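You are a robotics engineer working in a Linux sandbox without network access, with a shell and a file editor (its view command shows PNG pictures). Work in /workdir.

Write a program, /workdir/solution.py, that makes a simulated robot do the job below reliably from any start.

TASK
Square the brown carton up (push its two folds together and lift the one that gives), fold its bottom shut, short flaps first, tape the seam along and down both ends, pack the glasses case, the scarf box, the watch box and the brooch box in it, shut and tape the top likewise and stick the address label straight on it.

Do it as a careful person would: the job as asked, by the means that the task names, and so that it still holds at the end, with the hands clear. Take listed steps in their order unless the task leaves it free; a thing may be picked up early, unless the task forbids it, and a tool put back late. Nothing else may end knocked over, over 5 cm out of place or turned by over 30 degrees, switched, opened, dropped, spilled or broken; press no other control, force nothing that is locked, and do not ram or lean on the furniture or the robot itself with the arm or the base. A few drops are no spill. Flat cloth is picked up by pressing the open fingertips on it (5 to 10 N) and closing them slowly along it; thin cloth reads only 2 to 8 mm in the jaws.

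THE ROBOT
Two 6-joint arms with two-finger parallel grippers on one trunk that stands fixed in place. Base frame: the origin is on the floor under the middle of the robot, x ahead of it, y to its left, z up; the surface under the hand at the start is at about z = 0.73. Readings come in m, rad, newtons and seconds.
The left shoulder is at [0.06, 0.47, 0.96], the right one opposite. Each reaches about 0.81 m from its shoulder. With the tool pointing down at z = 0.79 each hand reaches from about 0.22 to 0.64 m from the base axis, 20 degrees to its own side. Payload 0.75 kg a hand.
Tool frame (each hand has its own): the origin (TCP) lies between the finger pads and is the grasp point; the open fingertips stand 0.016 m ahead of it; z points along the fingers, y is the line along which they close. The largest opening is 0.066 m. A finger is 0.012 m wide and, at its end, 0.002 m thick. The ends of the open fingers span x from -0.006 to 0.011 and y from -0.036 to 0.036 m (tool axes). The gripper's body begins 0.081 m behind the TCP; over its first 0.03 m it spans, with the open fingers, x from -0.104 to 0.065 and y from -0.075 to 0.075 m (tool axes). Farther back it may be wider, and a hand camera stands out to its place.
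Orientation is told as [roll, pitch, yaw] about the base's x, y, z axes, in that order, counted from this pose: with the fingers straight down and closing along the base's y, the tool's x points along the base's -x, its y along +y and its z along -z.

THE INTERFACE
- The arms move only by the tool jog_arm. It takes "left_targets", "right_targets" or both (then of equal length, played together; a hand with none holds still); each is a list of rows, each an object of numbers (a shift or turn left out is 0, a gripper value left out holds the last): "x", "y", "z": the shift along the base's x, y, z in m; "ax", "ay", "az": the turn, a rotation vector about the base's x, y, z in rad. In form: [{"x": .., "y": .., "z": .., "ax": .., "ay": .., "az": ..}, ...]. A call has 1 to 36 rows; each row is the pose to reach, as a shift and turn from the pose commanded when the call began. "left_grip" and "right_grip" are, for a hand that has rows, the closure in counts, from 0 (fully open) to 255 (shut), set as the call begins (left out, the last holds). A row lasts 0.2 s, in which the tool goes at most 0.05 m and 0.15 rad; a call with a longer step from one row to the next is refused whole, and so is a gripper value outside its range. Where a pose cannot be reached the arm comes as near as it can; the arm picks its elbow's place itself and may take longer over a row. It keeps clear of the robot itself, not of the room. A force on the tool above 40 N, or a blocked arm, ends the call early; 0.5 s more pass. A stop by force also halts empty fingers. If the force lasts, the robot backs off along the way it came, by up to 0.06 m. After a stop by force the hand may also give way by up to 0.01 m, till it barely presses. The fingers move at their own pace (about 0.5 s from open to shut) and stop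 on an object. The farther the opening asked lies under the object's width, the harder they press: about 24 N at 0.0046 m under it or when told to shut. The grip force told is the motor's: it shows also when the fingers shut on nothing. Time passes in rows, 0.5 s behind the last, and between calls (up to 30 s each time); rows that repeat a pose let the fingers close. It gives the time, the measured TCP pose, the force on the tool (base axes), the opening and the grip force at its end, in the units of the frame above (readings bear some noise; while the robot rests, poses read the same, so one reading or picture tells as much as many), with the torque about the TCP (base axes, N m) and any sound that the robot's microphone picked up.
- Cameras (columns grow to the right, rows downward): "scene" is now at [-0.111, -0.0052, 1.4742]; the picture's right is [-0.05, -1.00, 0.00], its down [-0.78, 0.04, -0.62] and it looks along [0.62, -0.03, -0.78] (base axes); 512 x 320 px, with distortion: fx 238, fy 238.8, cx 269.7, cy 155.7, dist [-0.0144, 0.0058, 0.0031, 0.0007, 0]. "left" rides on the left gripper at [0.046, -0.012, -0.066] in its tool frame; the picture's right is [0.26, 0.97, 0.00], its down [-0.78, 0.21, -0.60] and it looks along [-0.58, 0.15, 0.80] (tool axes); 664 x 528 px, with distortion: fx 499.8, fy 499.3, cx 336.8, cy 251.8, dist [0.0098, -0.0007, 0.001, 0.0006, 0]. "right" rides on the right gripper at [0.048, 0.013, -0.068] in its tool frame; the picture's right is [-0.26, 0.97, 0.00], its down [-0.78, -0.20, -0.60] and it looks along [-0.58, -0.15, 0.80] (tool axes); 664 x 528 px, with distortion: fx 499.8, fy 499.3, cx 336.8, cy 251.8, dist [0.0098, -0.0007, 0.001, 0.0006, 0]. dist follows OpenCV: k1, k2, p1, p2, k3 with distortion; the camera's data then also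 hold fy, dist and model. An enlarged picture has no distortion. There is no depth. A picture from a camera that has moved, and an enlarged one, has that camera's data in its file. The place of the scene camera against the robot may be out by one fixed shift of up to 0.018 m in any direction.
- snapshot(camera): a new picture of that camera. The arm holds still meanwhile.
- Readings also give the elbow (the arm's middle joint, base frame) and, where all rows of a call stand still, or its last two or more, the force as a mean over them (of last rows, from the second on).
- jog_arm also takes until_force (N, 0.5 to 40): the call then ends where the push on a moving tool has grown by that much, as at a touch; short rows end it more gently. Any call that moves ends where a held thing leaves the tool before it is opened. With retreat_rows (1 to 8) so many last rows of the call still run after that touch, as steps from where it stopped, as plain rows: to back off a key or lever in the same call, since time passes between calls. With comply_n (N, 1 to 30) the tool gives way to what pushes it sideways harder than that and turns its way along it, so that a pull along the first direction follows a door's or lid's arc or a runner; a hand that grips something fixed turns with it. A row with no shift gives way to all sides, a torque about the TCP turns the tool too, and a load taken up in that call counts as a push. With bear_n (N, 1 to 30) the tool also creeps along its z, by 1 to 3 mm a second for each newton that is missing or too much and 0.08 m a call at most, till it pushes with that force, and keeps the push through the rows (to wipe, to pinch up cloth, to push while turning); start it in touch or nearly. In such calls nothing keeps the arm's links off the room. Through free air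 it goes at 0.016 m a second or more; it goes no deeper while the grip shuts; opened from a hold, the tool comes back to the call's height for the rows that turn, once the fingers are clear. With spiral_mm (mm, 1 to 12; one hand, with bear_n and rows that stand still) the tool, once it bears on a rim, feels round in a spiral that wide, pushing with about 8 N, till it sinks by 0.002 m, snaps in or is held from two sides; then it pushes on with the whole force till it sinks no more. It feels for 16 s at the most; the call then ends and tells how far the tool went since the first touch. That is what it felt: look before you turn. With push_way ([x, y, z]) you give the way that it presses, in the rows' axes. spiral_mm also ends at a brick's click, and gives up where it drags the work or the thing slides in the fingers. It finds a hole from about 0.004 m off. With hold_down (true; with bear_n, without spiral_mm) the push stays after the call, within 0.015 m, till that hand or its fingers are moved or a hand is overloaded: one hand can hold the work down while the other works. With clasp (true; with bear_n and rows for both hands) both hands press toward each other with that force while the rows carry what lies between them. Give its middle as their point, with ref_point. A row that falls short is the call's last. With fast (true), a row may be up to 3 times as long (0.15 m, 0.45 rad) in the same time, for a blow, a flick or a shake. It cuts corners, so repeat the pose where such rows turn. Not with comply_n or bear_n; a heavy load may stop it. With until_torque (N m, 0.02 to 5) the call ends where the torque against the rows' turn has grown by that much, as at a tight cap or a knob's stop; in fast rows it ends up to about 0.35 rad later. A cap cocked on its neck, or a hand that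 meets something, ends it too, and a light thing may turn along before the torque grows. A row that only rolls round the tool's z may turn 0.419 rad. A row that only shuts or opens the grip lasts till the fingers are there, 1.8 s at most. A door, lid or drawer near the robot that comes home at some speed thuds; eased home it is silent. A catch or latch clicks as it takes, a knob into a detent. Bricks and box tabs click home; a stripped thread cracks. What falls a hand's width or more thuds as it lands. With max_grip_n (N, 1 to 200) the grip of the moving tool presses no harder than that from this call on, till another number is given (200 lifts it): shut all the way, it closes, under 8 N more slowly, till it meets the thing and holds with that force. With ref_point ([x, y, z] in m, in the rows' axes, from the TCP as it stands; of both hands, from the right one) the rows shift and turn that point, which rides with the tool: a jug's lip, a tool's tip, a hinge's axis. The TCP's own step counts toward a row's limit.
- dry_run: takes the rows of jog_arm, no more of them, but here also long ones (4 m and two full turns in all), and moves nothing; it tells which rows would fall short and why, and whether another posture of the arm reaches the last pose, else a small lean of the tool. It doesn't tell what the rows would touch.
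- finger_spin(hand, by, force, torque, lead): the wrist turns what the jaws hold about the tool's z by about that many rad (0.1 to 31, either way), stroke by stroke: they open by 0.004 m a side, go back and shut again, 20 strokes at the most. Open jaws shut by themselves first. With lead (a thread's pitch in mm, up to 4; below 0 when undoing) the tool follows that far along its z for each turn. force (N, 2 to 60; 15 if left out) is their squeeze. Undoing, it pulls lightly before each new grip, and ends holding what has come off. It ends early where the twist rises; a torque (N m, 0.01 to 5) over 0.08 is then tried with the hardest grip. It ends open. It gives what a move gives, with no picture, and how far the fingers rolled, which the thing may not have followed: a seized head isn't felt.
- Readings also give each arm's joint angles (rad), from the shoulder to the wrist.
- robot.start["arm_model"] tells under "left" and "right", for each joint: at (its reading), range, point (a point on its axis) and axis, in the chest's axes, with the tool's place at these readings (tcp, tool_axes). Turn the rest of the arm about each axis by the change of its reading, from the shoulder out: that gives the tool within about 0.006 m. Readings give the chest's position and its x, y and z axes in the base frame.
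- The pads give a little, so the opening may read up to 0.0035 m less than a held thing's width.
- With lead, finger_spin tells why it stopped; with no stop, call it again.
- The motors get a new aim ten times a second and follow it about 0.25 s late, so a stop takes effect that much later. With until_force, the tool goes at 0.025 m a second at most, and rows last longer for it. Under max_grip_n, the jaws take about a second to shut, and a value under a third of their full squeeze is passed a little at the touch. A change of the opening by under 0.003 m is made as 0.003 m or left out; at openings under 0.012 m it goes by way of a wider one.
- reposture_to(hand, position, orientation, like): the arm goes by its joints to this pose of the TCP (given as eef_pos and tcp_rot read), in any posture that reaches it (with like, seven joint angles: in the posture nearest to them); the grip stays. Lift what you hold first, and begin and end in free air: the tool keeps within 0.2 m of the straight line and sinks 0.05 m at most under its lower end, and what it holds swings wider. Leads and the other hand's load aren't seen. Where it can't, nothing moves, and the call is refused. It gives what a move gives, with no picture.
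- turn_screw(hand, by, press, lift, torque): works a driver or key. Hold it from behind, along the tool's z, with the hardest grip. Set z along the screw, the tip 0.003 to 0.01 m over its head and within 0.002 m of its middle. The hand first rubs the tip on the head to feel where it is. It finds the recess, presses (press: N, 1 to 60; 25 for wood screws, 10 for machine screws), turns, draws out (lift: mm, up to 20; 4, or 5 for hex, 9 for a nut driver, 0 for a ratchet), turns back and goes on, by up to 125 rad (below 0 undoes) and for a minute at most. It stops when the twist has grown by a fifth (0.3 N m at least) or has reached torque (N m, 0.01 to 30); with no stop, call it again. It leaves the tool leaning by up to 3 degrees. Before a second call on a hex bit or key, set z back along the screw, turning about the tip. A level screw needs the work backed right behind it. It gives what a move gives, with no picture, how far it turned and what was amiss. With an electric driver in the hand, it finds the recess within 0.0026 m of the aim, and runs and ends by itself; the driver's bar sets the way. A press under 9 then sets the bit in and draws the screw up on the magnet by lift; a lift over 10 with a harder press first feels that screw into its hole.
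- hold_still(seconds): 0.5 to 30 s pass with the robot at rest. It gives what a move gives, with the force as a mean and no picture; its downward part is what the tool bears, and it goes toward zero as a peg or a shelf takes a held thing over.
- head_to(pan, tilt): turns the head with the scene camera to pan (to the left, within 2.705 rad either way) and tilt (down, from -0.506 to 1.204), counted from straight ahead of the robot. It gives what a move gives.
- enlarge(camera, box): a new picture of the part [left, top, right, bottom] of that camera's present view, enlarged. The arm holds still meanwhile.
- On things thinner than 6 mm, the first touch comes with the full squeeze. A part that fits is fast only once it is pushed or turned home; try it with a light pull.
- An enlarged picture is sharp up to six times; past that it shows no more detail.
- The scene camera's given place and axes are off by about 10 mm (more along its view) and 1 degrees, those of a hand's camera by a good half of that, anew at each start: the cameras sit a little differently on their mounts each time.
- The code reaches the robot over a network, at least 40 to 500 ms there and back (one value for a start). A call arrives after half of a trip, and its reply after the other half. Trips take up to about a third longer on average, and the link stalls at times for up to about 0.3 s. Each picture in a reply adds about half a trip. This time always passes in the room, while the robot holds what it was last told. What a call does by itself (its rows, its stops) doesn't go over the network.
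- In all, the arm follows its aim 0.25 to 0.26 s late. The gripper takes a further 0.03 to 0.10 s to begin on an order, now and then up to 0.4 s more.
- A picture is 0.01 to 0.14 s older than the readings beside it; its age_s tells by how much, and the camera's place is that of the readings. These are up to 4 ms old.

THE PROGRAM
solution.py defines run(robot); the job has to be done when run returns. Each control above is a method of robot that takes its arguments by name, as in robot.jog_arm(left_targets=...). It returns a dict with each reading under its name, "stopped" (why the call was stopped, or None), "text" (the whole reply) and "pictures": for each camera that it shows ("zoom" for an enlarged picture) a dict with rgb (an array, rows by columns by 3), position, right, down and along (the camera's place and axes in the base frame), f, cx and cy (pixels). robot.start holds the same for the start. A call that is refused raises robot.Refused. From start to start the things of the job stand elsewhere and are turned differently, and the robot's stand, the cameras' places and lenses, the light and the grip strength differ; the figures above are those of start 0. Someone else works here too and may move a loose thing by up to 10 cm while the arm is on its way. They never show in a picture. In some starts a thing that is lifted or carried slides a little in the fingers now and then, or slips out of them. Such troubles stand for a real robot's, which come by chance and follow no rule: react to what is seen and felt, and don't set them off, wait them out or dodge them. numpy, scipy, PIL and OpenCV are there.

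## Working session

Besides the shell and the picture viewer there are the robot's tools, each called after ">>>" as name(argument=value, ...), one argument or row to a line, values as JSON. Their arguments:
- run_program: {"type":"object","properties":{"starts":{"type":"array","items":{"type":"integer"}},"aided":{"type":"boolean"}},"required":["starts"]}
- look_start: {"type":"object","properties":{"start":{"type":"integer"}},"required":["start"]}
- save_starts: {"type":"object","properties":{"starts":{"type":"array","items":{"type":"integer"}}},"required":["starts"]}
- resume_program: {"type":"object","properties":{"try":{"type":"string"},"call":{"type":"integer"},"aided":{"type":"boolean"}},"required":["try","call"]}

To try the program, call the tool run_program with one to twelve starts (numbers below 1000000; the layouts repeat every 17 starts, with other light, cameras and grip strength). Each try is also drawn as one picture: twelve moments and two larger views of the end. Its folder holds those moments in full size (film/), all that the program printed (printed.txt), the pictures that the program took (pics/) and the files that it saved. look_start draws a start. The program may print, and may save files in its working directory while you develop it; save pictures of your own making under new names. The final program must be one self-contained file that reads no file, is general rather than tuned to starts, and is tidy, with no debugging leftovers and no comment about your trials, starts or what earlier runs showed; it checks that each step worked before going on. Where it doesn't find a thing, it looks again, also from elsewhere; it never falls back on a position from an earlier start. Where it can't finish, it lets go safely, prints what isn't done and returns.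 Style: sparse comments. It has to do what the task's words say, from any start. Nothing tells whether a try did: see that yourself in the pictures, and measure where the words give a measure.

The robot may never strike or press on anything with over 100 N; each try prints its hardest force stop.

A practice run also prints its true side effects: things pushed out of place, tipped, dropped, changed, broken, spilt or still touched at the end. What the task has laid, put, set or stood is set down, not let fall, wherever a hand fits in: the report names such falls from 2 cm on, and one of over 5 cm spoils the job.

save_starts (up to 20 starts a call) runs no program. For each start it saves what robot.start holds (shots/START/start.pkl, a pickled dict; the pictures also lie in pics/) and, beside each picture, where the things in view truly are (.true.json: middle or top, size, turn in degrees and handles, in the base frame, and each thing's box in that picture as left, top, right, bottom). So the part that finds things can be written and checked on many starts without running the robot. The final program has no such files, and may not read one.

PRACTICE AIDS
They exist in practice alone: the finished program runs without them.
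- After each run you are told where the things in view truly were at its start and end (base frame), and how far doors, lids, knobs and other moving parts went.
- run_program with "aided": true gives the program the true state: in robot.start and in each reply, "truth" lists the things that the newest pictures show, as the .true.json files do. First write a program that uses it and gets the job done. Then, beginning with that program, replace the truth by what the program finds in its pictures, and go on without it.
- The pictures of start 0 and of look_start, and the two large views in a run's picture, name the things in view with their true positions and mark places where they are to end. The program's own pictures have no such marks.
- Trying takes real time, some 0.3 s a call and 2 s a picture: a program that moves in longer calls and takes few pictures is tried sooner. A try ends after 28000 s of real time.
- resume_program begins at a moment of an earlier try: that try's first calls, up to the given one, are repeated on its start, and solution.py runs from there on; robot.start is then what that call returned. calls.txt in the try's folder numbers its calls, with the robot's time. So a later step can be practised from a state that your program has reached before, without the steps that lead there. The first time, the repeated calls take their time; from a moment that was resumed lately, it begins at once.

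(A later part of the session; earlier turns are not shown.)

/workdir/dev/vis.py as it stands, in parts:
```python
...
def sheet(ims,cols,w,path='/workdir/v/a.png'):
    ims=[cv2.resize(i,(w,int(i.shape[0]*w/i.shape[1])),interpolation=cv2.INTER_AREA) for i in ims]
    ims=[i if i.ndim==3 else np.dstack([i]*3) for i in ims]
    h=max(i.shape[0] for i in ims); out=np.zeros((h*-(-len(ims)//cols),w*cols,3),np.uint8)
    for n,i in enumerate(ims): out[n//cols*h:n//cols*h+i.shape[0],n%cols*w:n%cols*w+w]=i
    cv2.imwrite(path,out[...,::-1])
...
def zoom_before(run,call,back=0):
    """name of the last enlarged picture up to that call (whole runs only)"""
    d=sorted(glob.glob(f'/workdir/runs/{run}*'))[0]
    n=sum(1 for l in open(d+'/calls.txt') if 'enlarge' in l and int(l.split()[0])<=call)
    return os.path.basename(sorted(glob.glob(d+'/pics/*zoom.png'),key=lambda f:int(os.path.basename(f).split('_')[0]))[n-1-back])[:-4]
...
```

```bash
cd /workdir && cat src/50_carton.py
```

```text
# Handling the carton

HOLD = -0.05
MOST_LAG = 0.072  # an arm much farther behind its command counts as blocked
HIGH_RIM, LOW_RIM = TABLE + FLAP + WALL + 0.001, TABLE + WALL + 0.002


def free_place(rig, x, y, yaw, rim, flaps=(0, 0, 0, 0), play=0.04):
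    """The carton as near this place as the things round it allow."""
    edge = vec([(a, b, 0) for a in np.linspace(-1, 1, 9) for b in np.linspace(-1, 1, 7)]) * (LONG / 2 + BOARD, SHORT / 2 + BOARD, 0)
    foot, others = edge @ rz(rad(yaw)).T + vec(x, y, TABLE), rig.others("table", *CARTON)
    moves = [vec(a, b, 0) for a, b in itertools.product(np.linspace(-play, play, 9), repeat=2)]
    move = max(moves, key=lambda m: min(gap_to_blocks(foot + m, 0, others), 0.014) - 0.15 * norm(m)
               + min(foot[:, 0].min() + m[0] - rig.edge + 0.03, 0))
    return Box(vec(x, y, 0) + move, rad(yaw), rim, flaps)


def roomiest(hand, ways, enough=0.3):
    """Of several ways for a hand, the one that keeps its joints farthest from their ends."""
    def worth(way):
        q = vec([inverse(hand, *pose) for pose in way])
        jump = abs(np.diff(q, axis=0)).max() if len(q) > 1 else 0
        return min(min(slack(hand, pose) for pose in way), enough) - (jump > 2) - 0.02 * abs(q[:, 5]).max() * (enough > 0.2)
    return max(ways, key=worth)


def pusher(sleeve, angle, push=0.0, press=0.0, clear=0.0, above=0.0):
    """The right hand with its fingers' sides on the fold that rises.

    As the walls stand up it leans over them and bears down with one finger's edge, so that the carton does not slide."""
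    left, a = sleeve.left, rad(angle)
    corner = sleeve.middle - left * (LONG / 2 + clear) + SHORT * (Z * np.sin(a) - left * np.cos(a)) + Z * (2 * BOARD + above)
    roll, slope = rad(np.interp(angle, (45, 85), (0, 45))), rad(np.interp(angle, (20, 45, 95, 135), (6, 25, 72, 64)))
    taper = np.arctan(0.2 * np.cos(roll) + 0.46 * np.sin(roll))
    normal = left * np.cos(slope) - Z * np.sin(slope)
    R = turn(normal * rad(np.interp(angle, (70, 135), (0, -30)))) @ facing(slanted(-left, np.degrees(slope - taper)), left) @ rz(-roll)
    back = np.interp(angle, (0, 60, 90), (0.01, 0.015, 0.028))
    point = vec(0.0075 + 0.2 * back, (0.016 + 0.46 * back) * min(roll * 4, 1), 0.016 - back)
    return pressing("right", (corner - R @ point, R), unit(sleeve.middle + left * LONG / 2 - corner) * push + normal * press, corner)


def stopper(sleeve, push=0.0, press=0.0, clear=0.0, above=0.0, tilt=21):
    """The left hand with its tips on the table and their corners against the fold that stays down, as high as its crease."""
    point = sleeve.middle + sleeve.left * (LONG / 2 + clear) + Z * (BOARD + above)
    R = facing(slanted(-sleeve.left, tilt), -sleeve.left)
    return pressing("left", (point - R @ vec(0.009, 0, 0.0155), R), -sleeve.left * push - Z * press, point)


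def room_to_square(rig, sleeve):
    """The least gap between the other things and the hands or the carton, if it is squared here."""
    others = rig.others("table", *CARTON)
    upright = clasping(sleeve.middle + Z * 0.11 - sleeve.axis * 0.02, sleeve.left, LONG / 2 + 0.03, -sleeve.axis, np.eye(3), 0 * Z)
    reach = [slack("left", stopper(sleeve, clear=-0.01)), *[slack(h, upright[h]) for h in HANDS],
             *[slack("right", pusher(sleeve, *at)) for at in ((2,), (135,), (82, 0, 0, 0, 0.07))]]
    return min((min(reach) - 0.06) * 0.1, clearance("left", stopper(sleeve, clear=0.008), others, hand_points(0.012)),
               clearance("right", pusher(sleeve, 2, clear=0.008), others, hand_points(0.03)),
               *[gap_to_blocks(Sleeve(sleeve.middle, sleeve.yaw, rad(a)).skin(), 0, others) for a in (2, 20, 45, 90, 135)],
               (sleeve.middle[0] - rig.edge - 0.085) * 0.2)


def better_place(rig, sleeve):
    """Where the flat carton can be dragged straight, with more room to square it; None if it has enough."""
    room, others = room_to_square(rig, sleeve), rig.others("table", "platform", *CARTON)
    if room > 0.001:
        return None
    least = min(gap_to_blocks(sleeve.skin(), 0, others), 0.002) - 0.002
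    best, score = None, room + 0.002
    for move in itertools.product(np.arange(-0.14, 0.15, 0.01), np.arange(-0.1, 0.11, 0.01), [0]):
        cost = 0.04 * norm(move)
        if 0.012 - cost > score and gap_to_blocks(np.vstack([sleeve.skin() + vec(move) * t for t in (0.25, 0.5, 0.75, 1)]), 0, others) > least:
            place = Sleeve(sleeve.middle + move, sleeve.yaw, FLAT)
            worth = min(room_to_square(rig, place), 0.012) - cost
            if worth > score:
                best, score = place, worth
    return best


def drag(rig, sleeve, target):
    """Moves the flat carton with the right hand's fingertips pressed on its middle."""
    def hand(middle, up=0.0, press=0.0):
        point = middle - sleeve.left * 0.09 + Z * (0.008 + up)
        return pressing("right", tip_at(point, facing(-Z, -sleeve.axis)), -Z * press, point)

    def miss():
        return (hand(target.middle)[0] - rig.pose("right")[0]) * (1, 1, 0)

    rig.go("right", hand(sleeve.middle, 0.05 + sleeve.rise[2]), grip=FULL)
    if apart(find_sleeve(rig, sleeve.centre, [sleeve.angle], HANDS), sleeve) > 0.01:
        return
    rig.go("right", hand(sleeve.middle, 0.012 + sleeve.rise[2]))
    rig.line("right", hand(sleeve.middle), hand(sleeve.middle, 0, 6), hand(target.middle, 0, 6), speed=0.007, rest=1)
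    beyond = 0 * Z
    for _ in range(3):
        if norm(miss()) > 0.003 and norm(beyond) < 0.04:
            beyond = beyond + miss() * min(1, 0.02 / norm(miss()))
            rig.line("right", hand(target.middle + beyond, 0, 6), speed=0.007, rest=1)
    reached = target.middle - miss()
    rig.line("right", hand(reached, 0, 6), hand(reached), hand(reached, 0.06), speed=0.012)


def raise_walls(rig, sleeve, tilt):
    """Pushes the two folds together and lifts the right one until the walls stand. Tells whether they did."""
    def hands(s, above):
        return {"left": stopper(s, 0, 0, 0.006, above, tilt), "right": pusher(s, np.degrees(s.angle), 0, 0, 0.006, above)}

    def pushing(a, push):
        return {"left": stopper(s, 0.8 * push, 3, tilt=tilt), "right": pusher(s, max(a, angle), push if angle < 10 else min(push, 6))}

    def squeeze(*steps, **options):
        rig.lead([pushing(*step) for step in steps], **options)
        return norm(rig.tip("left") - rig.tip("right"))

    rig.travel(hands(sleeve, 0.07), grips={"left": 0.012, "right": 0.03})
    s = find_sleeve(rig, sleeve.centre, [sleeve.angle], HANDS)
    if apart(s, sleeve) > 0.008:
        return False
    angle = np.degrees(s.angle)
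    most = 15 * min(1, MOST_LAG / max(norm(pushing(5, 15)[h][0] - pushing(5, 0)[h][0]) for h in HANDS))
    rig.travel(hands(s, 0.02))
    rig.lead([hands(s, 0.006)], speed=0.015)
    rig.settle(*HANDS, within=0.001)
    rig.lead([{"left": stopper(s, 0, 1, 0.004, tilt=tilt), "right": pusher(s, angle, clear=0.004)}], speed=0.005, rest=1)
    squeeze((2, 3), (5, 5), speed=0.006, rest=1)
    span = squeeze((5, most), speed=0.003, rest=7)
    rig.note("squeezed")
    shrunk = span - squeeze((10, most), (18, 10), (28, 7), speed=0.006, rest=1)
    rig.note(f"raised {shrunk * 1000:.0f}")
    if shrunk < 0.005 and angle < 10:
        squeeze((5, 6), (2, 2), speed=0.01)
        rig.lead([hands(s, 0.003), hands(s, 0.06)], speed=0.01)
        return False
    rig.lead([{"left": stopper(s, back, max(0, 3 - 200 * up), clear, up, lean), "right": pusher(s, max(a, angle), push, press)}
              for a, push, press, back, clear, up, lean in
              ((45, 5, 0, 3, 0, 0, tilt), (60, 2, 2, 2, 0, 0, tilt), (73, 0, 4, 1.5, 0, 0.012, 27), (84, 0, 4, 1, 0, 0.035, 35),
               (95, 0, 4, 0.5, 0.008, 0.05, 40))], speed=0.01, rest=2)
    rig.note("stood")
    rig.line("left", stopper(s, 0, 0, 0.04, 0.07, 40), stopper(s, 0, 0, 0.1, 0.15, 34), stopper(s, 0, 0, 0.2, 0.2))
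    return True


def overbend(rig, sleeve, seconds):
    """Bends the walls past square for a while, so that they spring back to square."""
    rig.note("alone")
    rig.line("right", *[pusher(sleeve, a, 0, 4) for a in (100, 110, 120, 128)], pusher(sleeve, 135, 0, 6), speed=0.012, rest=2)
    rig.note("overbent")
    rig.robot.hold_still(seconds=seconds)
    rig.line("right", *[pusher(sleeve, a, above=0.016 * min(1, (135 - a) / 25)) for a in (125, 110, 95, 85)],
             pusher(sleeve, 82, clear=0.04, above=0.07), speed=0.02)


def square_up(rig):
    seconds, drags = 10, 0
    for tilt in (21, 21, 21, 25, 18, 21, 25, 18, 21, 25, 18, 21):
        sleeve = rig.things["carton"]
        if sleeve.angle > rad(85 if seconds < 30 else 80):
            return
        target = sleeve.angle < rad(35) and drags < 5 and better_place(rig, Sleeve(sleeve.middle, sleeve.yaw, FLAT))
        angles = FLAT, rad(15), rad(45), rad(75), SQUARE
        try:
            if target:
                drags += 1
                drag(rig, sleeve, target)
            elif raise_walls(rig, sleeve, tilt):
                overbend(rig, rig.things["carton"], seconds)
                seconds, angles = min(2 * seconds, 30), angles[::-1]
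        except Failed as trouble:
            print("Squaring again:", trouble)
            rig.withdraw(*HANDS)
            review_items(rig)
        find_sleeve(rig, rig.things["carton"].centre, angles, HANDS)
    raise Failed("the carton does not open")


def clasping(centre, n, half, side, roll, offset, push=0.0):
    """Both hands' tips on two opposite walls: the shut left hand is the pivot, the open right one does the turning."""
    R = facing(n, roll @ side)
    axes = {"left": facing(slanted(heading(rad(-75)) - 1.5 * n, 81), -Z - 0.35 * X), "right": turn(R[:, 1] * -rad(10) * R[2, 0]) @ R}
    out = {}
    for hand, R in axes.items():
        point, inward = centre + SIDE[hand] * n * half + roll @ offset, -SIDE[hand] * n
        corner = R @ vec(0.0045, 0, 0) + inward * 0.005 * abs(inward @ R[:, 0])
        out[hand] = pressing(hand, tip_at(point - corner, R), inward * push, point)
    return out


def clasp(rig, thing, find, grasp, half, result, target, target_axis, angle, lift):
    """Takes the carton between the hands, turns it about the line between them and sets it down as the result.

    Grasp gives the carton's centre, the way to the left hand, the right hand's x and how far the tips are off the centre."""
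    def hands(thing, centre, n, gap, roll=0.0, push=0.0):
        _, axis, side, offset = grasp(thing)
        swung = rz(bearing(n) - bearing(axis))
        return clasping(centre, n, half + gap, swung @ side, turn(n * roll), swung @ offset, push)

    def hover(thing):
        middle, axis = grasp(thing)[:2]
        rig.travel(hands(thing, middle + Z * 0.04, axis, 0.03), grips={"left": 0, "right": 0.06})

    thing, push, top = approach(thing, hover, find), 6, vec(target[0], target[1], lift)
    middle, axis = grasp(thing)[:2]
    rig.lead([hands(thing, middle, axis, 0.012)], speed=0.02)
    rig.settle(*HANDS)
    rig.lead([hands(thing, middle, axis, 0, 0, push)], speed=0.008, rest=1)
    rig.note("clasped")
    steps = [hands(thing, middle + Z * 0.03, axis, 0, 0, push)]
    for t in np.linspace(0, 1, 1 + int(abs(angle) / rad(10)))[1:]:
        s = min(1, 0.3 + 0.7 * abs(angle) * t / rad(30))
        steps.append(hands(thing, middle + (top - middle) * s, unit(axis + (target_axis - axis) * min(1, 2 * t)), 0, angle * t, push))
    rig.lead(steps, speed=0.02, swing=0.1, rest=1)
    rig.note("turned")
    keep(rig, result)
    rig.lead([hands(thing, target, target_axis, 0, angle, push)], speed=0.012, rest=1)
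    rig.note("down")
    rig.lead([hands(thing, target, target_axis, 0.012, angle)], speed=0.01)
    rig.lead([hands(thing, target + Z * 0.04, target_axis, 0.05, angle)])


def lying_grasp(sleeve):
    return sleeve.centre, sleeve.left, -sleeve.axis, Z * 0.018 - sleeve.axis * 0.022


def stand_on_top(rig, sleeve, place):
    """Stands the squared carton on its top flaps, with its long side from left to right."""
    clasp(rig, sleeve, lambda s: find_sleeve(rig, s.centre, [SQUARE], HANDS), lying_grasp, LONG / 2 + BOARD,
          place, place.at(0, 0, -0.001 - WALL / 2), place.along, np.pi / 2, 0.91)


def turn_over(rig, box, place):
    clasp(rig, box, lambda b: find_box(rig, b, free=HANDS), lambda b: (b.at(0, 0, -WALL / 2), b.across, Z, -Z * 0.022), SHORT / 2 + BOARD,
          place, place.at(0, 0, 0.003 - WALL / 2), place.across, -np.pi, 0.925)


def flap_way(hand, hinge, inward, arc, fingers, opening=FULL, side=1):
    """Poses that lead the leading fingertip round a hinge: (angle from upright, radius, force).

    The finger is on the flap's outside for side 1 and on its inside for side -1."""
    ways = []
    for sign in (1, -1):
        R = facing(fingers, sign * np.cross(Z, inward))
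        finger = R @ vec(0.003, (opening / 2 + 0.001) * np.sign(R[:, 1] @ inward), 0.016)
        way = []
        for angle, radius, force in arc:
            out, onward = Z * np.cos(rad(angle)) + inward * np.sin(rad(angle)), inward * np.cos(rad(angle)) - Z * np.sin(rad(angle))
            point = hinge + out * radius - onward * BOARD * (side > 0)
            way.append(pressing(hand, (point - finger, R), onward * force * side, point))
        ways.append(way)
    return roomiest(hand, ways)


def splay_long_flaps(rig):
    """Bends both long flaps outward, so that the hand fits between them. Their edges need not slide on the fingers."""
    def ways(box):
        out = {}
        for hand, tilt in (("left", 35), ("right", 25)):
            tips = [FLAP * heading(-rad(a)) - 0.018 * heading(-rad(max(a, tilt + 5))) for a in (-12, 0, 15, 30, 45, 60, 72, 82)]
            arc = [(np.degrees(bearing(t)), norm(t), 1.5 * (i > 1)) for i, t in enumerate(tips)]
            out[hand] = flap_way(hand, box.at(0, SIDE[hand] * SHORT / 2), -SIDE[hand] * box.across, arc,
                                 slanted(-SIDE[hand] * box.across, tilt) + box.along * 0.3 * (hand == "left"), 0.045, -1)
        return out

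    def hover(box):
        rig.travel({h: (w[0][0] - w[0][1][:, 2] * 0.05, w[0][1]) for h, w in ways(box).items()}, grips=dict.fromkeys(HANDS, 0.045))

    for _ in range(3):
        box = approach(rig.things["carton"].near_yaw(0), hover, lambda b: find_box(rig, b, (1, 3), HANDS))
        rig.settle(*HANDS)
        rig.follow(ways(box), speed=0.012, rest=2)
        rig.note("splayed")
        rig.robot.hold_still(seconds=8)
        rig.follow({h: [w[-2], w[-3], (w[-3][0] + Z * 0.07, w[-3][1])] for h, w in ways(box).items()}, speed=0.015)
        keep(rig, box.bent(0, -45))
        rig.park(*HANDS)
        box = find_box(rig, box.bent(0, -35), (1, 3), HANDS)
        for side in (1, -1):
            if box.flaps[2 - side] > -40:
                angle = spread_angle(rig, rig.zoom(box.at(0, 0, -0.03), 2.4), box, side)
                box = keep(rig, box.folded({2 - side: angle} if angle else {}))
        if box.flaps[1::2].max() < -25:
            return
    raise Failed("the long flaps do not stay apart")


def fold_short_flaps(rig, packed):
    """Both short flaps at once, so that the carton stays put, and well past flat, so that they stay down.

    The open sleeve tends to shear under the push, which jams the flaps. Pushing a little off the middle holds it square."""
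    depth, opening = (124, 0) if packed else (138, FULL)
    arc = [(-18, 0.11, 0) if packed else (-35, 0.075, 0), (-15, 0.055, 0)]
    arc += [(a, 0.045, 3) for a in range(0, depth - 4, 15)] + [(depth, 0.045, 5)]

    def ways(box):
        box = box.near_yaw(rad(130))
        fingers = {h: slanted(-SIDE[h] * box.along, 40) for h in HANDS}
        if packed:
            fingers = {"left": slanted(box.across - 0.5 * box.along, 38), "right": slanted(box.along, 8)}
        return {h: flap_way(h, box.at(SIDE[h] * LONG / 2, 0.03 if packed else SIDE[h] * aside, -0.004), -SIDE[h] * box.along,
                            arc, fingers[h], opening) for h in HANDS}

    def hover(box):
        rig.travel({h: w[0] for h, w in ways(box).items()}, grips=dict.fromkeys(HANDS, opening))

    for aside in (0.008, 0.018, 0, 0.028):
        box = approach(rig.things["carton"], hover, lambda b: find_box(rig, b, free=HANDS))
        way = ways(box)
        rig.follow({h: w[1:2] for h, w in way.items()})
        rig.settle(*HANDS)
        rig.follow({h: w[2:9] for h, w in way.items()}, speed=0.01, rest=1)
        jammed = max(rig.pose(h)[0][2] - rig.aim[h][0][2] for h in HANDS) > 0.013
        fine(rig, f"level {jammed}")  #dev
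        if not jammed:
            rig.follow({h: w[9:] for h, w in way.items()}, speed=0.01, rest=2)
            rig.note("bent")
            rig.robot.hold_still(seconds=10)
        rig.follow({h: [(rig.aim[h][0] + Z * 0.05, w[0][1]), (w[0][0] + Z * 0.03, w[0][1])] for h, w in way.items()}, speed=0.02)
        box = find_box(rig, box.folded({0: 30 if jammed else 75, 2: 30 if jammed else 75}), (0, 2), HANDS)
        rig.note(f"shorts {box.flaps.round()}")
        if box.flaps[::2].min() > 40 and not jammed:
            keep(rig, box.folded(dict.fromkeys((0, 2), 78 if packed else 88)))
            return
    raise Failed("the short flaps do not stay down")


def slide(rig, box, target, flap):
    """Pinches an upright flap, given by the way from the middle to it, and slides the carton to the target."""
    def stages(box):
        return [Box(box.middle + (target.middle - box.middle) * t, box.yaw + wrap(target.yaw - box.yaw) * t, box.rim, box.flaps)
                for t in np.linspace(0, 1, 10)]

    def way(box):
        return roomiest("right", [[(b.at(flap[0] * (LONG + BOARD) / 2, flap[1] * (SHORT + BOARD) / 2, FLAP - 0.022),
                                    facing(-Z, sign * (b.across if flap[0] else b.along))) for b in stages(box)] for sign in (1, -1)])

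    def hover(box):
        p, R = way(box)[0]
        rig.go("right", (p + Z * 0.06, R), grip=0.05)

    for _ in range(3):
        box = approach(box, hover, lambda b: find_box(rig, b, free=["right"]))
        rig.line("right", way(box)[0], speed=0.02)
        rig.settle("right")
        rig.grip("right", 0, max_grip_n=200)
        try:
            rig.line("right", *[(p + Z * 0.003, R) for p, R in way(box)], speed=0.012, swing=0.08)
        finally:
            keep(rig, stages(box)[np.argmin([norm(p - rig.pose("right")[0]) for p, _ in way(box)])])
        rig.settle("right")
        rig.note("swung")
        rig.grip("right", 0.04)
        rig.shift("right", Z * 0.06)
        box = find_box(rig, Box(target.middle, target.yaw, box.rim, box.flaps), free=["right"])
        if apart(box, target) < 0.016:
            return box
    raise Failed("the carton does not follow the hand")


def on_seam(box, along, across=0.0, up=0.0, force=0 * Z):
    """The open left hand with its fingertips astride the seam."""
    way = unit(box.along - box.across)
    point = box.at(along, across, BOARD + 0.004 + up)
    return pressing("left", tip_at(point, facing(slanted(way, 42), -way)), force, point)


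class Closing:
    """Folds both long flaps flat and leaves the left hand holding them down."""

    def __init__(self, rig):
        self.rig, self.box, self.force = rig, rig.things["carton"].near_yaw(0), 2.0

    def hand(self, hand, inward, up, push=0.0, press=0.0):
        """A hand with its leading fingertips so far inward of its flap's hinge and above it."""
        box = self.box
        if hand == "left":
            return on_seam(box, 0.015, SHORT / 2 + 0.031 - inward, up - BOARD, -box.across * push - Z * press)
        point = box.at(0.005, inward - SHORT / 2 - 0.008, up + 0.003)
        return pressing(hand, tip_at(point, facing(slanted(box.across, 35), box.across)), box.across * push - Z * press, point)

    def on_flap(self, hand, angle):
        radius = np.interp(angle, (44, 60), (0.07, 0.069 if hand == "left" else 0.062))
        sin, cos = np.sin(rad(angle)), np.cos(rad(angle))
        press = max(self.force * sin, np.interp(angle, (45, 60, 75, 90), (0, 2, 4, 8.5)))
        return self.hand(hand, radius * sin - BOARD * cos, radius * cos + BOARD * sin, self.force * cos, press)

    def wedge(self, back, up, push=0.0):
        """The right hand across the short flaps, with its tips inside the left wall."""
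        point = self.box.at(0, SHORT / 2 - 0.004 - back, up)
        return pressing("right", tip_at(point, facing(slanted(self.box.across, 56), -self.box.across)), self.box.across * push, point)

    def hover(self, box, poses):
        self.box = box
        self.rig.travel(poses(), grips=dict.fromkeys(HANDS, FULL))

    def approach(self, poses):
        approach(self.box, lambda box: self.hover(box, poses), lambda box: find_box(self.rig, box, free=HANDS))

    def bend(self, first, poses):
        """Bends flaps half way in, and pushes as hard as their creases turn out to need."""
        for angles in (range(first, 1, 15), [15], [30], [44], [44]):
            ways = {h: [poses(a)[h] for a in angles] for h in poses(0)}
            self.rig.follow(ways, speed=0.012, rest=1)
            push = self.rig.effort({h: -SIDE[h] * self.box.across for h in ways})
            self.force = np.clip(push / np.cos(rad(angles[-1])) + 0.3, 1.5, 7)
            print(f"   crease {angles[-1]} {self.force:.1f}", end="")  #dev

    def lies_flat(self, *hands):
        """The fingertips tell. If it has to be done again, a flap that was down springs back only half way."""
        tips = {h: (self.rig.tip(h) - self.box.at(0, 0)) @ rz(self.box.yaw) for h in hands}
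        print("   tips", (vec(list(tips.values()))[:, 1:] * 1000).round().ravel())  #dev
        down = {h: tip[2] < 0.02 and abs(tip[1]) - 0.02 * (h == "left") < 0.058 for h, tip in tips.items()}
        if not all(down.values()):
            keep(self.rig, self.box.folded({2 - SIDE[h]: 55 * down[h] for h in hands}))
            raise Failed("a long flap does not go down")

    def both(self):
        self.approach(lambda: {h: self.hand(h, -0.035, 0.06) for h in HANDS})
        self.rig.settle(*HANDS)
        self.bend(-15, lambda a: {h: self.on_flap(h, a) for h in HANDS})
        self.rig.lead([{h: self.on_flap(h, a) for h in HANDS} for a in (60, 75, 90)], speed=0.01, rest=3)

    def in_turn(self, creased, stiff):
        """A flap that has been folded before does not push back, so its hand lays it flat and holds the carton by it."""
        def poses(a):
            return {stiff: self.on_flap(stiff, a), creased: self.hand(creased, 0.065, BOARD, self.force * np.cos(rad(a)), 8.5)}

        self.approach(lambda: {h: self.hand(h, -0.035, 0.06) for h in HANDS})
        self.rig.settle(*HANDS)
        self.rig.line(creased, *[self.on_flap(creased, a) for a in (0, 30, 44, 60, 75, 90)], speed=0.012, rest=1)
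        self.bend(-15, poses)
        self.rig.lead([poses(a) for a in (60, 75, 90)], speed=0.01, rest=3)

    def left_first(self):
        """In the packed carton the short flaps stay half up, so the right hand holds them down for the left flap."""
        rig = self.rig
        self.approach(lambda: {"left": self.hand("left", -0.085, 0.055), "right": self.wedge(0.05, 0.11)})
        rig.line("right", self.wedge(0.012, 0.04), speed=0.02)
        rig.settle(*HANDS)
        rig.line("right", self.wedge(0.008, 0), self.wedge(0.002, -0.018), speed=0.01, rest=1)
        rig.note("wedged")
        self.bend(-45, lambda a: {"left": self.on_flap("left", a), "right": self.wedge(0.002, -0.018, self.force * np.cos(rad(a)) * (a > -45))})
        rig.grip("right", 0.02, rest=6)
        rig.note("left half")
        rig.lead([{"left": self.on_flap("left", a), "right": self.wedge(back, up)} for a, back, up in
                  ((52, 0.015, -0.01), (60, 0.04, 0.005), (68, 0.075, 0.028), (76, 0.11, 0.06), (85, 0.14, 0.09), (90, 0.17, 0.12))], speed=0.012)
        rig.note("left flat")
        self.lies_flat("left")
        self.box = find_box(rig, self.box.folded({0: 90, 1: 90, 2: 90}), [3])

    def right_last(self):
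        rig = self.rig
        rig.go("right", self.hand("right", -0.085, 0.055), grip=FULL)
        rig.line("left", self.hand("left", 0.065, BOARD, 0, 8), speed=0.01)
        self.bend(-45, lambda a: {"right": self.on_flap("right", a)})
        rig.line("right", *[self.on_flap("right", a) for a in (60, 75, 90)], speed=0.012, rest=3)

    def hold(self):
        """The left hand goes astride the seam and takes the right flap over."""
        rig = self.rig
        rig.note("folded")
        box = self.box = find_box(rig, self.box.bent(90, 90))
        self.lies_flat(*HANDS)
        rig.line("left", self.hand("left", 0.07, BOARD + 0.004, 0, 3), on_seam(box, HOLD + 0.015, 0.02, 0.005, -box.across - Z * 2),
                 on_seam(box, HOLD, 0, 0.004, -box.across - Z * 2), speed=0.01, rest=1)
        rig.settle("left", within=0.006)
        rig.line("left", on_seam(box, HOLD, force=-Z * 9), speed=0.01, rest=1)
        rig.line("right", self.hand("right", 0.06, 0.04), self.hand("right", -0.03, 0.08))
        rig.note("held")
        box = find_box(rig, box)
        view = rig.zoom(box.at(0, 0), 3.2)
        gap = view.sample(plane(box.at(0, -0.04), box.along * 0.005, -box.across * 0.005, 7, 7), evidence(rig, view, ["carton"], []))
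        print("   gap", gap.mean().round(2))  #dev
        if gap.mean() < 0.25:
            raise Failed("the right long flap does not stay down")


def fold_long_flaps(rig, packed):
    closing = Closing(rig)
    left, right = closing.box.flaps[1::2] > 40
    if packed and not left:
        closing.left_first()
        closing.right_last()
    elif packed or left == right:
        closing.both()
    else:
        closing.in_turn(*HANDS[::1 if left else -1])
    closing.hold()
```

```bash
cd /workdir && echo; sed -n '/MARK 4/,$p' runs/154_start162/log.txt | cut -c1-260 | sed -e 's/   */ /g' | tail -75; echo ==132; head -32 runs/154_start132/log.txt | cut -c1-220; echo ==148; grep -E "gap|tips" runs/154_start148/log.txt | cut -c1-200
```

```text
MARK gun call 354 t=553.5
 r 1.7/3.7 hold 0.2 3.4 match 0.90 0.60 arrived w19.2 n [129 -1 93] rock 1.7 
 r 1.7/3.7 pre w19.2 n [153 -5 -59] rock 1.7 
 r 5.7/3.8 give 3.4 r 6.7/3.9 give -0.2 hold 0.2 -0.0 match 0.85 0.81 w19.5 n [136 1 -56] rock 6.7 
 r 6.9/4.0 give -5.0 r 6.8/4.0 give -3.5 r 6.9/3.9 give -2.1 r 6.9/3.9 give 0.4 righted w19.5 n [136 -6 -62] rock 6.9 
 [385]>> heard: rip
 r 7.0/3.9 give -5.0 r 6.9/3.9 give -5.0 r 6.9/3.9 give -5.0 r 6.9/4.0 give -3.3 r 6.9/3.9 give -5.0Trouble: the roller does not come to bear on the carton
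['<lambda>:54', 'seal:32', 'tape_seam:417', 'strip:356', 'far_end:277', 'bear:261']
trouble: c=[0. 0. 0.] long=[1. 0. 0.] up=[0. 0. 1.] wall ? B ? ? ? ? T ? ? ? ?
 [398]>> heard: snap
 cells [1. 1. 1. 1. 1. 1. 1. 1. 1. 1.]
 cells [0.38 0.28 0.05]
 cells [1. 1. 1. 1. 1. 1. 1. 1. 1. 1.]
 cells [0.61 0.51 0.5 ]
 beside 17 50 0.41 0.41 [ 0.382 -0.151 0. ]
MARK gun call 436 t=674.3
 r 2.2/3.7 hold 1.3 2.8 match 0.89 0.50 arrived w18.9 n [130 6 92] rock 2.2 
 r 2.1/3.8 pre w18.9 n [153 1 -58] rock 2.1 
 r 4.4/3.8 give -0.4 r 6.6/3.9 give -0.4 r 6.7/3.9 give 0.8 hold -0.9 0.0 match 0.82 0.67 w19.5 n [136 -1 -53] rock 6.7 
 [457]>> heard: rip
 r 6.6/3.9 give -1.2 [459]>> heard: rip
 up w19.5 n [136 1 -3] rock 6.6 
 [462]>> heard: snap
 cells [0.43 0.32 0.06]
 cells [1. 1. 1. 1. 1. 1. 1. 1. 1. 1.]
 cells [0.58 0.46 0.48]
 beside 17 50 0.41 0.41 [ 0.382 -0.151 0. ]
MARK gun call 491 t=765.5
 r 2.3/3.7 hold 1.6 2.7 match 0.92 0.48 arrived w18.9 n [128 12 94] rock 2.3 
 r 2.3/3.8 pre w18.9 n [154 4 -59] rock 2.3 
 r 6.0/4.0 give 3.2 r 6.6/3.9 give -1.3 hold -0.3 0.0 match 0.83 0.68 w19.5 n [136 2 -56] rock 6.6 
 [511]>> heard: rip
 r 6.8/3.9 give -0.1 [513]>> heard: rip
 up w19.5 n [135 0 -6] rock 6.8 
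 [515]>> heard: rip
 [516]>> heard: snap
 cells [0.38 0.3 0.05]
 cells [1. 1. 1. 1. 1. 1. 1. 1. 1. 1.]
 cells [0.27 0.51 0.46]
 beside 17 50 0.41 0.41 [ 0.38 -0.151 0. ]
MARK gun call 546 t=856.6
 r 2.2/3.8 hold 0.3 3.8 match 0.89 0.51 arrived w18.9 n [130 -4 90] rock 2.2 
 r 1.9/3.7 pre w19.2 n [154 -4 -59] rock 1.9 
 r 6.2/3.9 give 0.0 r 6.7/3.9 give -4.2 r 6.8/3.9 give -5.0 r 6.8/3.9 give -2.7 r 6.9/3.9 give -0.3 hold 1.0 -0.1 match 0.78 0.62 w19.5 n [136 3 -60] rock 6.9 
 r 6.8/3.9 give -4.5 r 6.7/3.9 give -1.0 righted w19.5 n [136 -5 -61] rock 6.7 
 [577]>> heard: rip
 r 6.9/3.9 give 0.9 [579]>> heard: rip
 up w19.5 n [135 -6 -7] rock 6.9 
 [582]>> heard: snap
 cells [0.48 0.39 0.29]
 cells [1. 1. 1. 1. 1. 1. 1. 1. 1. 1.]
 cells [0.64 0.54 0.49]
taped: c=[0. 0. 0.] long=[1. 0. 0.] up=[0. 0. 1.] wall ? B ? ? ? ? T ? ? ? ?
MARK 5:shut_and_tape_the_bottom cpu 41 call 597 t=930.1
 [599]>> right hand out of reach, approached as far as the arm can: row 23 (row 23: the arm would meet the robot's body; short by 0.014 m and 0.052 rad)
 [605]>> right hand out of reach, approached as far as the arm can: row 3 (row 3: the arm would meet the robot's body; short by 0.004 m and 0.0 rad)
Trouble: out of reach
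['turn_up:41', 'turn_over:231', 'clasp:203', 'lead:143', 'follow:10', 'follow:138']
trouble: c=[0. 0. 0.] long=[1. 0. 0.] up=[0. 0. 1.] wall ? B ? ? ? ? T ? ? ? ?
 [607] REFUSED reposture_to it found no way there; nothing moved
 [609]>> right hand out of reach, approached as far as the arm can: row 4 (row 4: the arm would meet the robot's body; short by 0.015 m and 0.0 rad)
 [627]>> right hand out of reach, approached as far as the arm can: row 1 (row 1: the arm would meet the robot's body; short by 0.007 m and 0.017 rad)
Trouble: out of reach
['turn_up:41', 'turn_over:231', 'clasp:204', 'settle:166', 'follow:10', 'follow:138']
trouble: c=[0. 0. 0.] long=[1. 0. 0.] up=[0. 0. 1.] wall ? B ? ? ? ? T ? ? ? ?
 [629] REFUSED reposture_to it found no way there; nothing moved
 [631]>> right hand out of reach, approached as far as the arm can: row 5 (row 5: the arm would meet the robot's body; short by 0.014 m and 0.0 rad)
 [639]>> right hand out of reach, approached as far as the arm can: row 24 (row 24: the arm would meet the robot's body; short by 0.013 m and 0.035 rad)
 [642]>> right hand out of reach, approached as far as the arm can: row 1 (row 1: the arm would meet the robot's body; short by 0.01 m and 0.035 rad)
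Trouble: out of reach
['turn_up:41', 'turn_over:231', 'clasp:201', 'approach:406', 'hover:199', 'travel:217', 'take_routes:242', 'follow:10', 'follow:138']
trouble: c=[0. 0. 0.] long=[1. 0. 0.] up=[0. 0. 1.] wall ? B ? ? ? ? T ? ? ? ?
 [646]>> right hand out of reach, approached as far as the arm can: row 1 (row 1: the arm would meet the robot's body; short by 0.012 m and 0.0 rad)
 [647] REFUSED reposture_to it found no way there; nothing moved
FAILED turn it upright
==132
MARK 0:find_the_things cpu 12 call 47 t=89.8
squeezed: c=[0. 0. 0.] long=[1. 0. 0.] up=[0. 0. 1.] wall ? B ? ? ? ? T ? ? ? ?
   [75]>> stopped in row 4 (right hand): the arm was blocked (hand on something outside); the commanded pose is now the measured one
     F [-4.2, 5.2, 1.0] [-1.3, -0.5, 1.8] qL [0.892, 1.08, 0.0, 0.885, 0.185, 0.853, 2.601] qR [-0.061, 0.67, 0.0, 1.593, 0.182, 0.937, 1.244]
Squaring again: stopped in row 4 (right hand): the arm was blocked (hand on something outside); the commanded pose is now the measured one
squeezed: c=[0. 0. 0.] long=[1. 0. 0.] up=[0. 0. 1.] wall ? B ? ? ? ? T ? ? ? ?
raised 10: c=[0. 0. 0.] long=[1. 0. 0.] up=[0. 0. 1.] wall ? B ? ? ? ? T ? ? ? ?
stood: c=[0. 0. 0.] long=[1. 0. 0.] up=[0. 0. 1.] wall ? B ? ? ? ? T ? ? ? ?
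alone: c=[0. 0. 0.] long=[1. 0. 0.] up=[0. 0. 1.] wall ? B ? ? ? ? T ? ? ? ?
overbent: c=[0. 0. 0.] long=[1. 0. 0.] up=[0. 0. 1.] wall ? B ? ? ? ? T ? ? ? ?
MARK 1:square_the_carton_up cpu 16 call 107 t=212.3
clasped: c=[0. 0. 0.] long=[1. 0. 0.] up=[0. 0. 1.] wall ? B ? ? ? ? T ? ? ? ?
turned: c=[0. 0. 0.] long=[1. 0. 0.] up=[0. 0. 1.] wall ? B ? ? ? ? T ? ? ? ?
down: c=[0. 0. 0.] long=[1. 0. 0.] up=[0. 0. 1.] wall ? B ? ? ? ? T ? ? ? ?
MARK 2:stand_it_on_its_top cpu 1 call 126 t=240.2
level False [0. 0.] ? ? ? ? ? up [0. 0.] l e=[ 1 -0  2] F=[-1  3  1] r e=[2 0 0] F=[-0 -1  2]
bent: c=[0. 0. 0.] long=[1. 0. 0.] up=[0. 0. 1.] wall ? B ? ? ? ? T ? ? ? ?
   [140] miss carton #1 [0.684 0.897]
   [141] miss carton #2 [0.689 0.893]
   [143] miss carton #3 [0.688 0.888]
   [144] miss carton #4 [0.699 0.895]
   [147] miss carton #5 [0.728 0.385]
shorts [79.  0. 62.  0.]: c=[0. 0. 0.] long=[1. 0. 0.] up=[0. 0. 1.] wall ? B ? ? ? ? T ? ? ? ?
MARK 3:fold_the_bottom's_short_flaps cpu 7 call 152 t=297.8
   [154] miss carton #1 [0.721 0.606]
   [155] miss carton #2 [0.743 0.675]
   [157] miss carton #3 [0.686 0.904]
   [158] miss carton #4 [0.688 0.891]
   [163] miss carton #1 [0.642 0.695]
   [164] miss carton #2 [0.644 0.706]
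   [166] miss carton #3 [0.691 0.896]
   [167] miss carton #4 [0.695 0.9  ]
==148
   tips [ 48.   7. -35.   2.]
   gap 0.05
   tips [ 47.   7. -36.   2.]
   gap 0.1
   tips [ 49.   7. -34.   2.]
   gap 0.06
```

View /workdir/runs/154_start162/film.png

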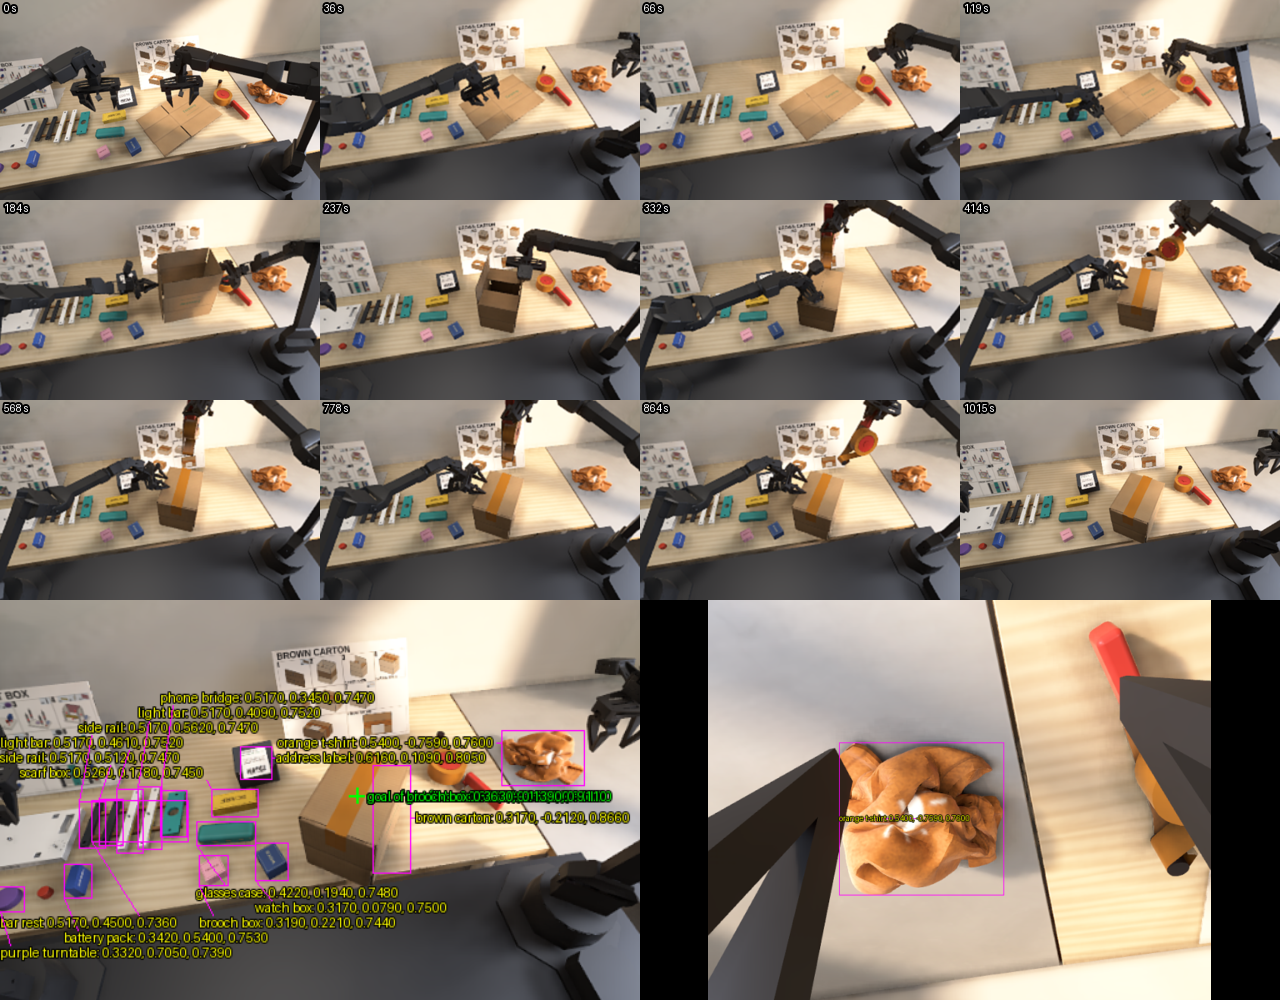

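```bash
cd /workdir; grep -E "MARK|cells|Trouble|^\[|near " runs/154_start153/log.txt | sed -e 's/.*Trouble/Trouble/' -e 's/.*near {}/near/' -e 's/.*cells/cells/' | cut -c1-120 | awk '{printf "%s | ", $0} /MARK/{print ""}' | cut -c1-420; echo; for k in 150 156 157 158 159 160 161 162 163; do echo "$k: $(grep -E "MARK gun|cells \[[^]]{5,18}\]|Trouble|near |MARK 5" runs/154_start$k/log.txt | sed -e 's/.*Trouble/Trouble/' -e 's/.*near {} \([0-9.]*\).*/near\1/' -e 's/.*cells//' -e 's/MARK gun.*/G/' -e 's/MARK 5.*/||/' | tr '\n' ' ')"; done
```

```text
MARK 0:find_the_things cpu 11 call 47 t=97.7 | 
MARK 1:square_the_carton_up cpu 10 call 85 t=183.0 | 
MARK 2:stand_it_on_its_top cpu 1 call 102 t=211.7 | 
MARK 3:fold_the_bottom's_short_flaps cpu 1 call 116 t=243.9 | 
MARK 4:turn_it_for_taping cpu 1 call 130 t=270.3 | 
MARK gun call 167 t=336.1 | 
MARK off call 264 t=467.5 | 
near 18.9 12.0 2.4 | cells [0.31 0.29 0.26] | cells [1. 1. 1. 1. 1. 1. 1. 1. 1. 1.] | cells [0.62 0.54 0.46] | MARK 5:shut_and_tape_the_bottom cpu 15 call 303 t=540.9 | 
cells [-1. -1. -1. -1. -1. -1. -1. -1. -1. -1.] | MARK 6:turn_it_upright cpu 2 call 323 t=576.7 | 
MARK 7:spread_the_top's_long_flaps cpu 1 call 336 t=611.9 | 
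[358] r p=[ 0.392 -0.199 0.978] e=[1 1 0] er=[-0 0 -0] F=[ 1 -0 -3] w=0.0587 | [397] r p=[ 0.447 -0.215 0.976] e=[-0 1 -2] er=[-0 0 0] F=[ 0 -0 -2] w=0.0627 | [439] r p=[ 0.454 -0.201 0.977] e=[-1 0 -1] er=[-0 0 0] F=[-0 0 -2] w=0.059 | [533] r p=[ 0.364 -0.33  0.978] e=[-2 0 0] er=[-0 0 0] F=[-0 0 -2] w=0.0609 | MARK 8:pack_the_four_things cpu 9 call 535 t=992.0 | 
MARK 9:turn_it_for_taping cpu 1 call 550 t=1018.5 | 
MARK 10:fold_the_top's_short_flaps cpu 1 call 564 t=1051.6 | 
MARK gun call 615 t=1139.7 | 
MARK off call 706 t=1265.5 | 
near 19.7 28.0 2.4 | cells [0.33 0.26 0.21] | cells [ 1.   1.   1.   1.   1.   1.   1.   1.  -0.5 -1. ] | cells [0.33 0.31 0.26] | MARK gun call 766 t=1366.6 | 
cells [ 1.  1.  1.  1.  1.  1.  1.  1.  1. -1.] | cells [0.33 0.31 0.22] | MARK gun call 847 t=1496.2 | 
cells [ 1.  1.  1.  1.  1.  1.  1.  1.  1. -1.] | cells [0.34 0.3  0.26] | MARK gun call 940 t=1639.6 | 
cells [ 1.  1.  1.  1.  1.  1.  1.  1.  1. -1.] | cells [0.36 0.28 0.26] | Trouble: the tape does not cover the seam and both ends | ['<lambda>:60', 'seal:32', 'tape_seam:423'] | cells [ 1.  1.  1.  1.  1.  1.  1.  1.  1. -1.] | cells [0.32 0.3  0.28] | cells [ 1.  1.  1.  1.  1.  1.  1.  1.  1. -1.] | cells [0.33 0.31 0.29] | MARK gun call 1039 t=1804.1 | 
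cells [ 1.  1.  1.  1.  1.  1.  1.  1.  1. -1.] | cells [0.34 0.33 0.28] | MARK gun call 1136 t=1952.5 | 
cells [ 1.  1.  1.  1.  1.  1.  1.  1.  1. -1.] | cells [0.37 0.31 0.25] | MARK gun call 1231 t=2098.1 | 
cells [ 1.  1.  1.  1.  1.  1.  1.  1.  1. -1.] | cells [0.33 0.31 0.26] | MARK gun call 1329 t=2247.6 | 
cells [ 1.  1.  1.  1.  1.  1.  1.  1.  1. -1.] | cells [0.36 0.26 0.25] | Trouble: the tape does not cover the seam and both ends | ['<lambda>:60', 'seal:32', 'tape_seam:423'] | cells [ 1.  1.  1.  1.  1.  1.  1.  1.  1. -1.] | cells [0.32 0.29 0.27] | cells [ 1.  1.  1.  1.  1.  1.  1.  1.  1. -1.] | cells [0.3  0.26 0.26] | MARK gun call 1443 t=2429.8 | 
cells [ 1.  1.  1.  1.  1.  1.  1.  1.  1. -1.] | cells [0.35 0.28 0.25] | MARK gun call 1530 t=2566.8 | 
cells [ 1.  1.  1.  1.  1.  1.  1.  1.  1. -1.] | cells [0.34 0.27 0.22] | MARK gun call 1612 t=2697.5 | 
cells [ 1.  1.  1.  1.  1.  1.  1.  1.  1. -1.] | cells [0.36 0.33 0.24] | MARK gun call 1711 t=2846.7 | 
cells [ 1.  1.  1.  1.  1.  1.  1.  1.  1. -1.] | cells [0.33 0.32 0.24] | Trouble: the tape does not cover the seam and both ends | ['<lambda>:60', 'seal:32', 'tape_seam:423'] | 

150: G near30.8  [0.44 0.4  0.32]  [0.85 0.64 0.55] || G near30.7  [0.4  0.33 0.27]  [0.27 0.22 0.19] 
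156: G near30.5  [0.36 0.37 0.37]  [1.39 0.87 0.8 ] || G near31.0  [0.52 0.41 0.34]  [0.56 0.48 0.22] 
157: G near23.4  [0.29 0.22 0.2 ]  [0.92 0.78 0.76] || G near24.3  [0.33 0.24 0.19]  [0.26 0.21 0.24] 
158: G near20.3  [0.39 0.39 0.43]  [0.97 0.88 0.84] || G near19.8  [0.47 0.33 0.26]  [0.92 0.04 0.55] G near21.1  [0.87 0.75 0.52] 
159: G near27.2  [0.39 0.44 0.43]  [1.14 0.89 0.9 ] || G near27.0  [0.45 0.33 0.28]  [0.86 0.85 0.57] 
160: G near29.9  [0.36 0.33 0.3 ]  [0.69 0.61 0.49] || G near31.7  [0.19 0.18 0.2 ]  [0.35 0.27 0.26] 
161: G near31.8  [0.44 0.43 0.44]  [0.85 0.81 0.78] || G near32.1  [0.54 0.41 0.31]  [0.78 0.73 0.42] 
162: G near30.5  [0.32 0.34 0.08]  [0.66 0.6  0.54] G  [0.33 0.36 0.04]  [0.68 0.63 0.5 ] G Trouble: the roller does not come to bear on the carton  [0.38 0.28 0.05]  [0.61 0.51 0.5 ] G  [0.43 0.32 0.06]  [0.58 0.46 0.48] G  [0.38 0.3  0.05]  [0.27 0.51 0.46] G  [0.48 0.39 0.29]  [0.64 0.54 0.49] || Trouble: out of reach Trouble: out of reach Trouble: out of reach 
163: G near24.9  [0.34 0.38 0.35]  [0.97 0.84 0.79] || G near24.3  [0.22 0.2  0.22]  [0.34 0.27 0.24] 
```

```bash
cd /workdir && cat > dev/t65.py <<'EOF'
from vis import *
run='154_start132'; d=glob.glob(f'/workdir/runs/{run}*')[0]
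ns=[zoom_before(run,c) for c in (107,126,130,140)]
print(ns)
sheet([cv2.imread(f'{d}/pics/{n}.png')[...,::-1] for n in ns],2,512)
EOF
cd dev; python t65.py; sed -n 126,140p ../runs/154_start132/calls.txt | cut -c1-150
```

```text
['130_zoom', '151_zoom', '154_zoom', '168_zoom']
126 240.2 s hold_still
127 244.4 s jog_arm
128 244.6 s enlarge
129 246.2 s jog_arm
130 247.1 s jog_arm
131 248.2 s jog_arm
132 249.2 s jog_arm
133 250.3 s jog_arm
134 254.2 s jog_arm
135 254.4 s enlarge
136 257.0 s jog_arm
137 257.2 s enlarge
138 267.9 s hold_still
139 270.4 s jog_arm
140 270.6 s enlarge
```

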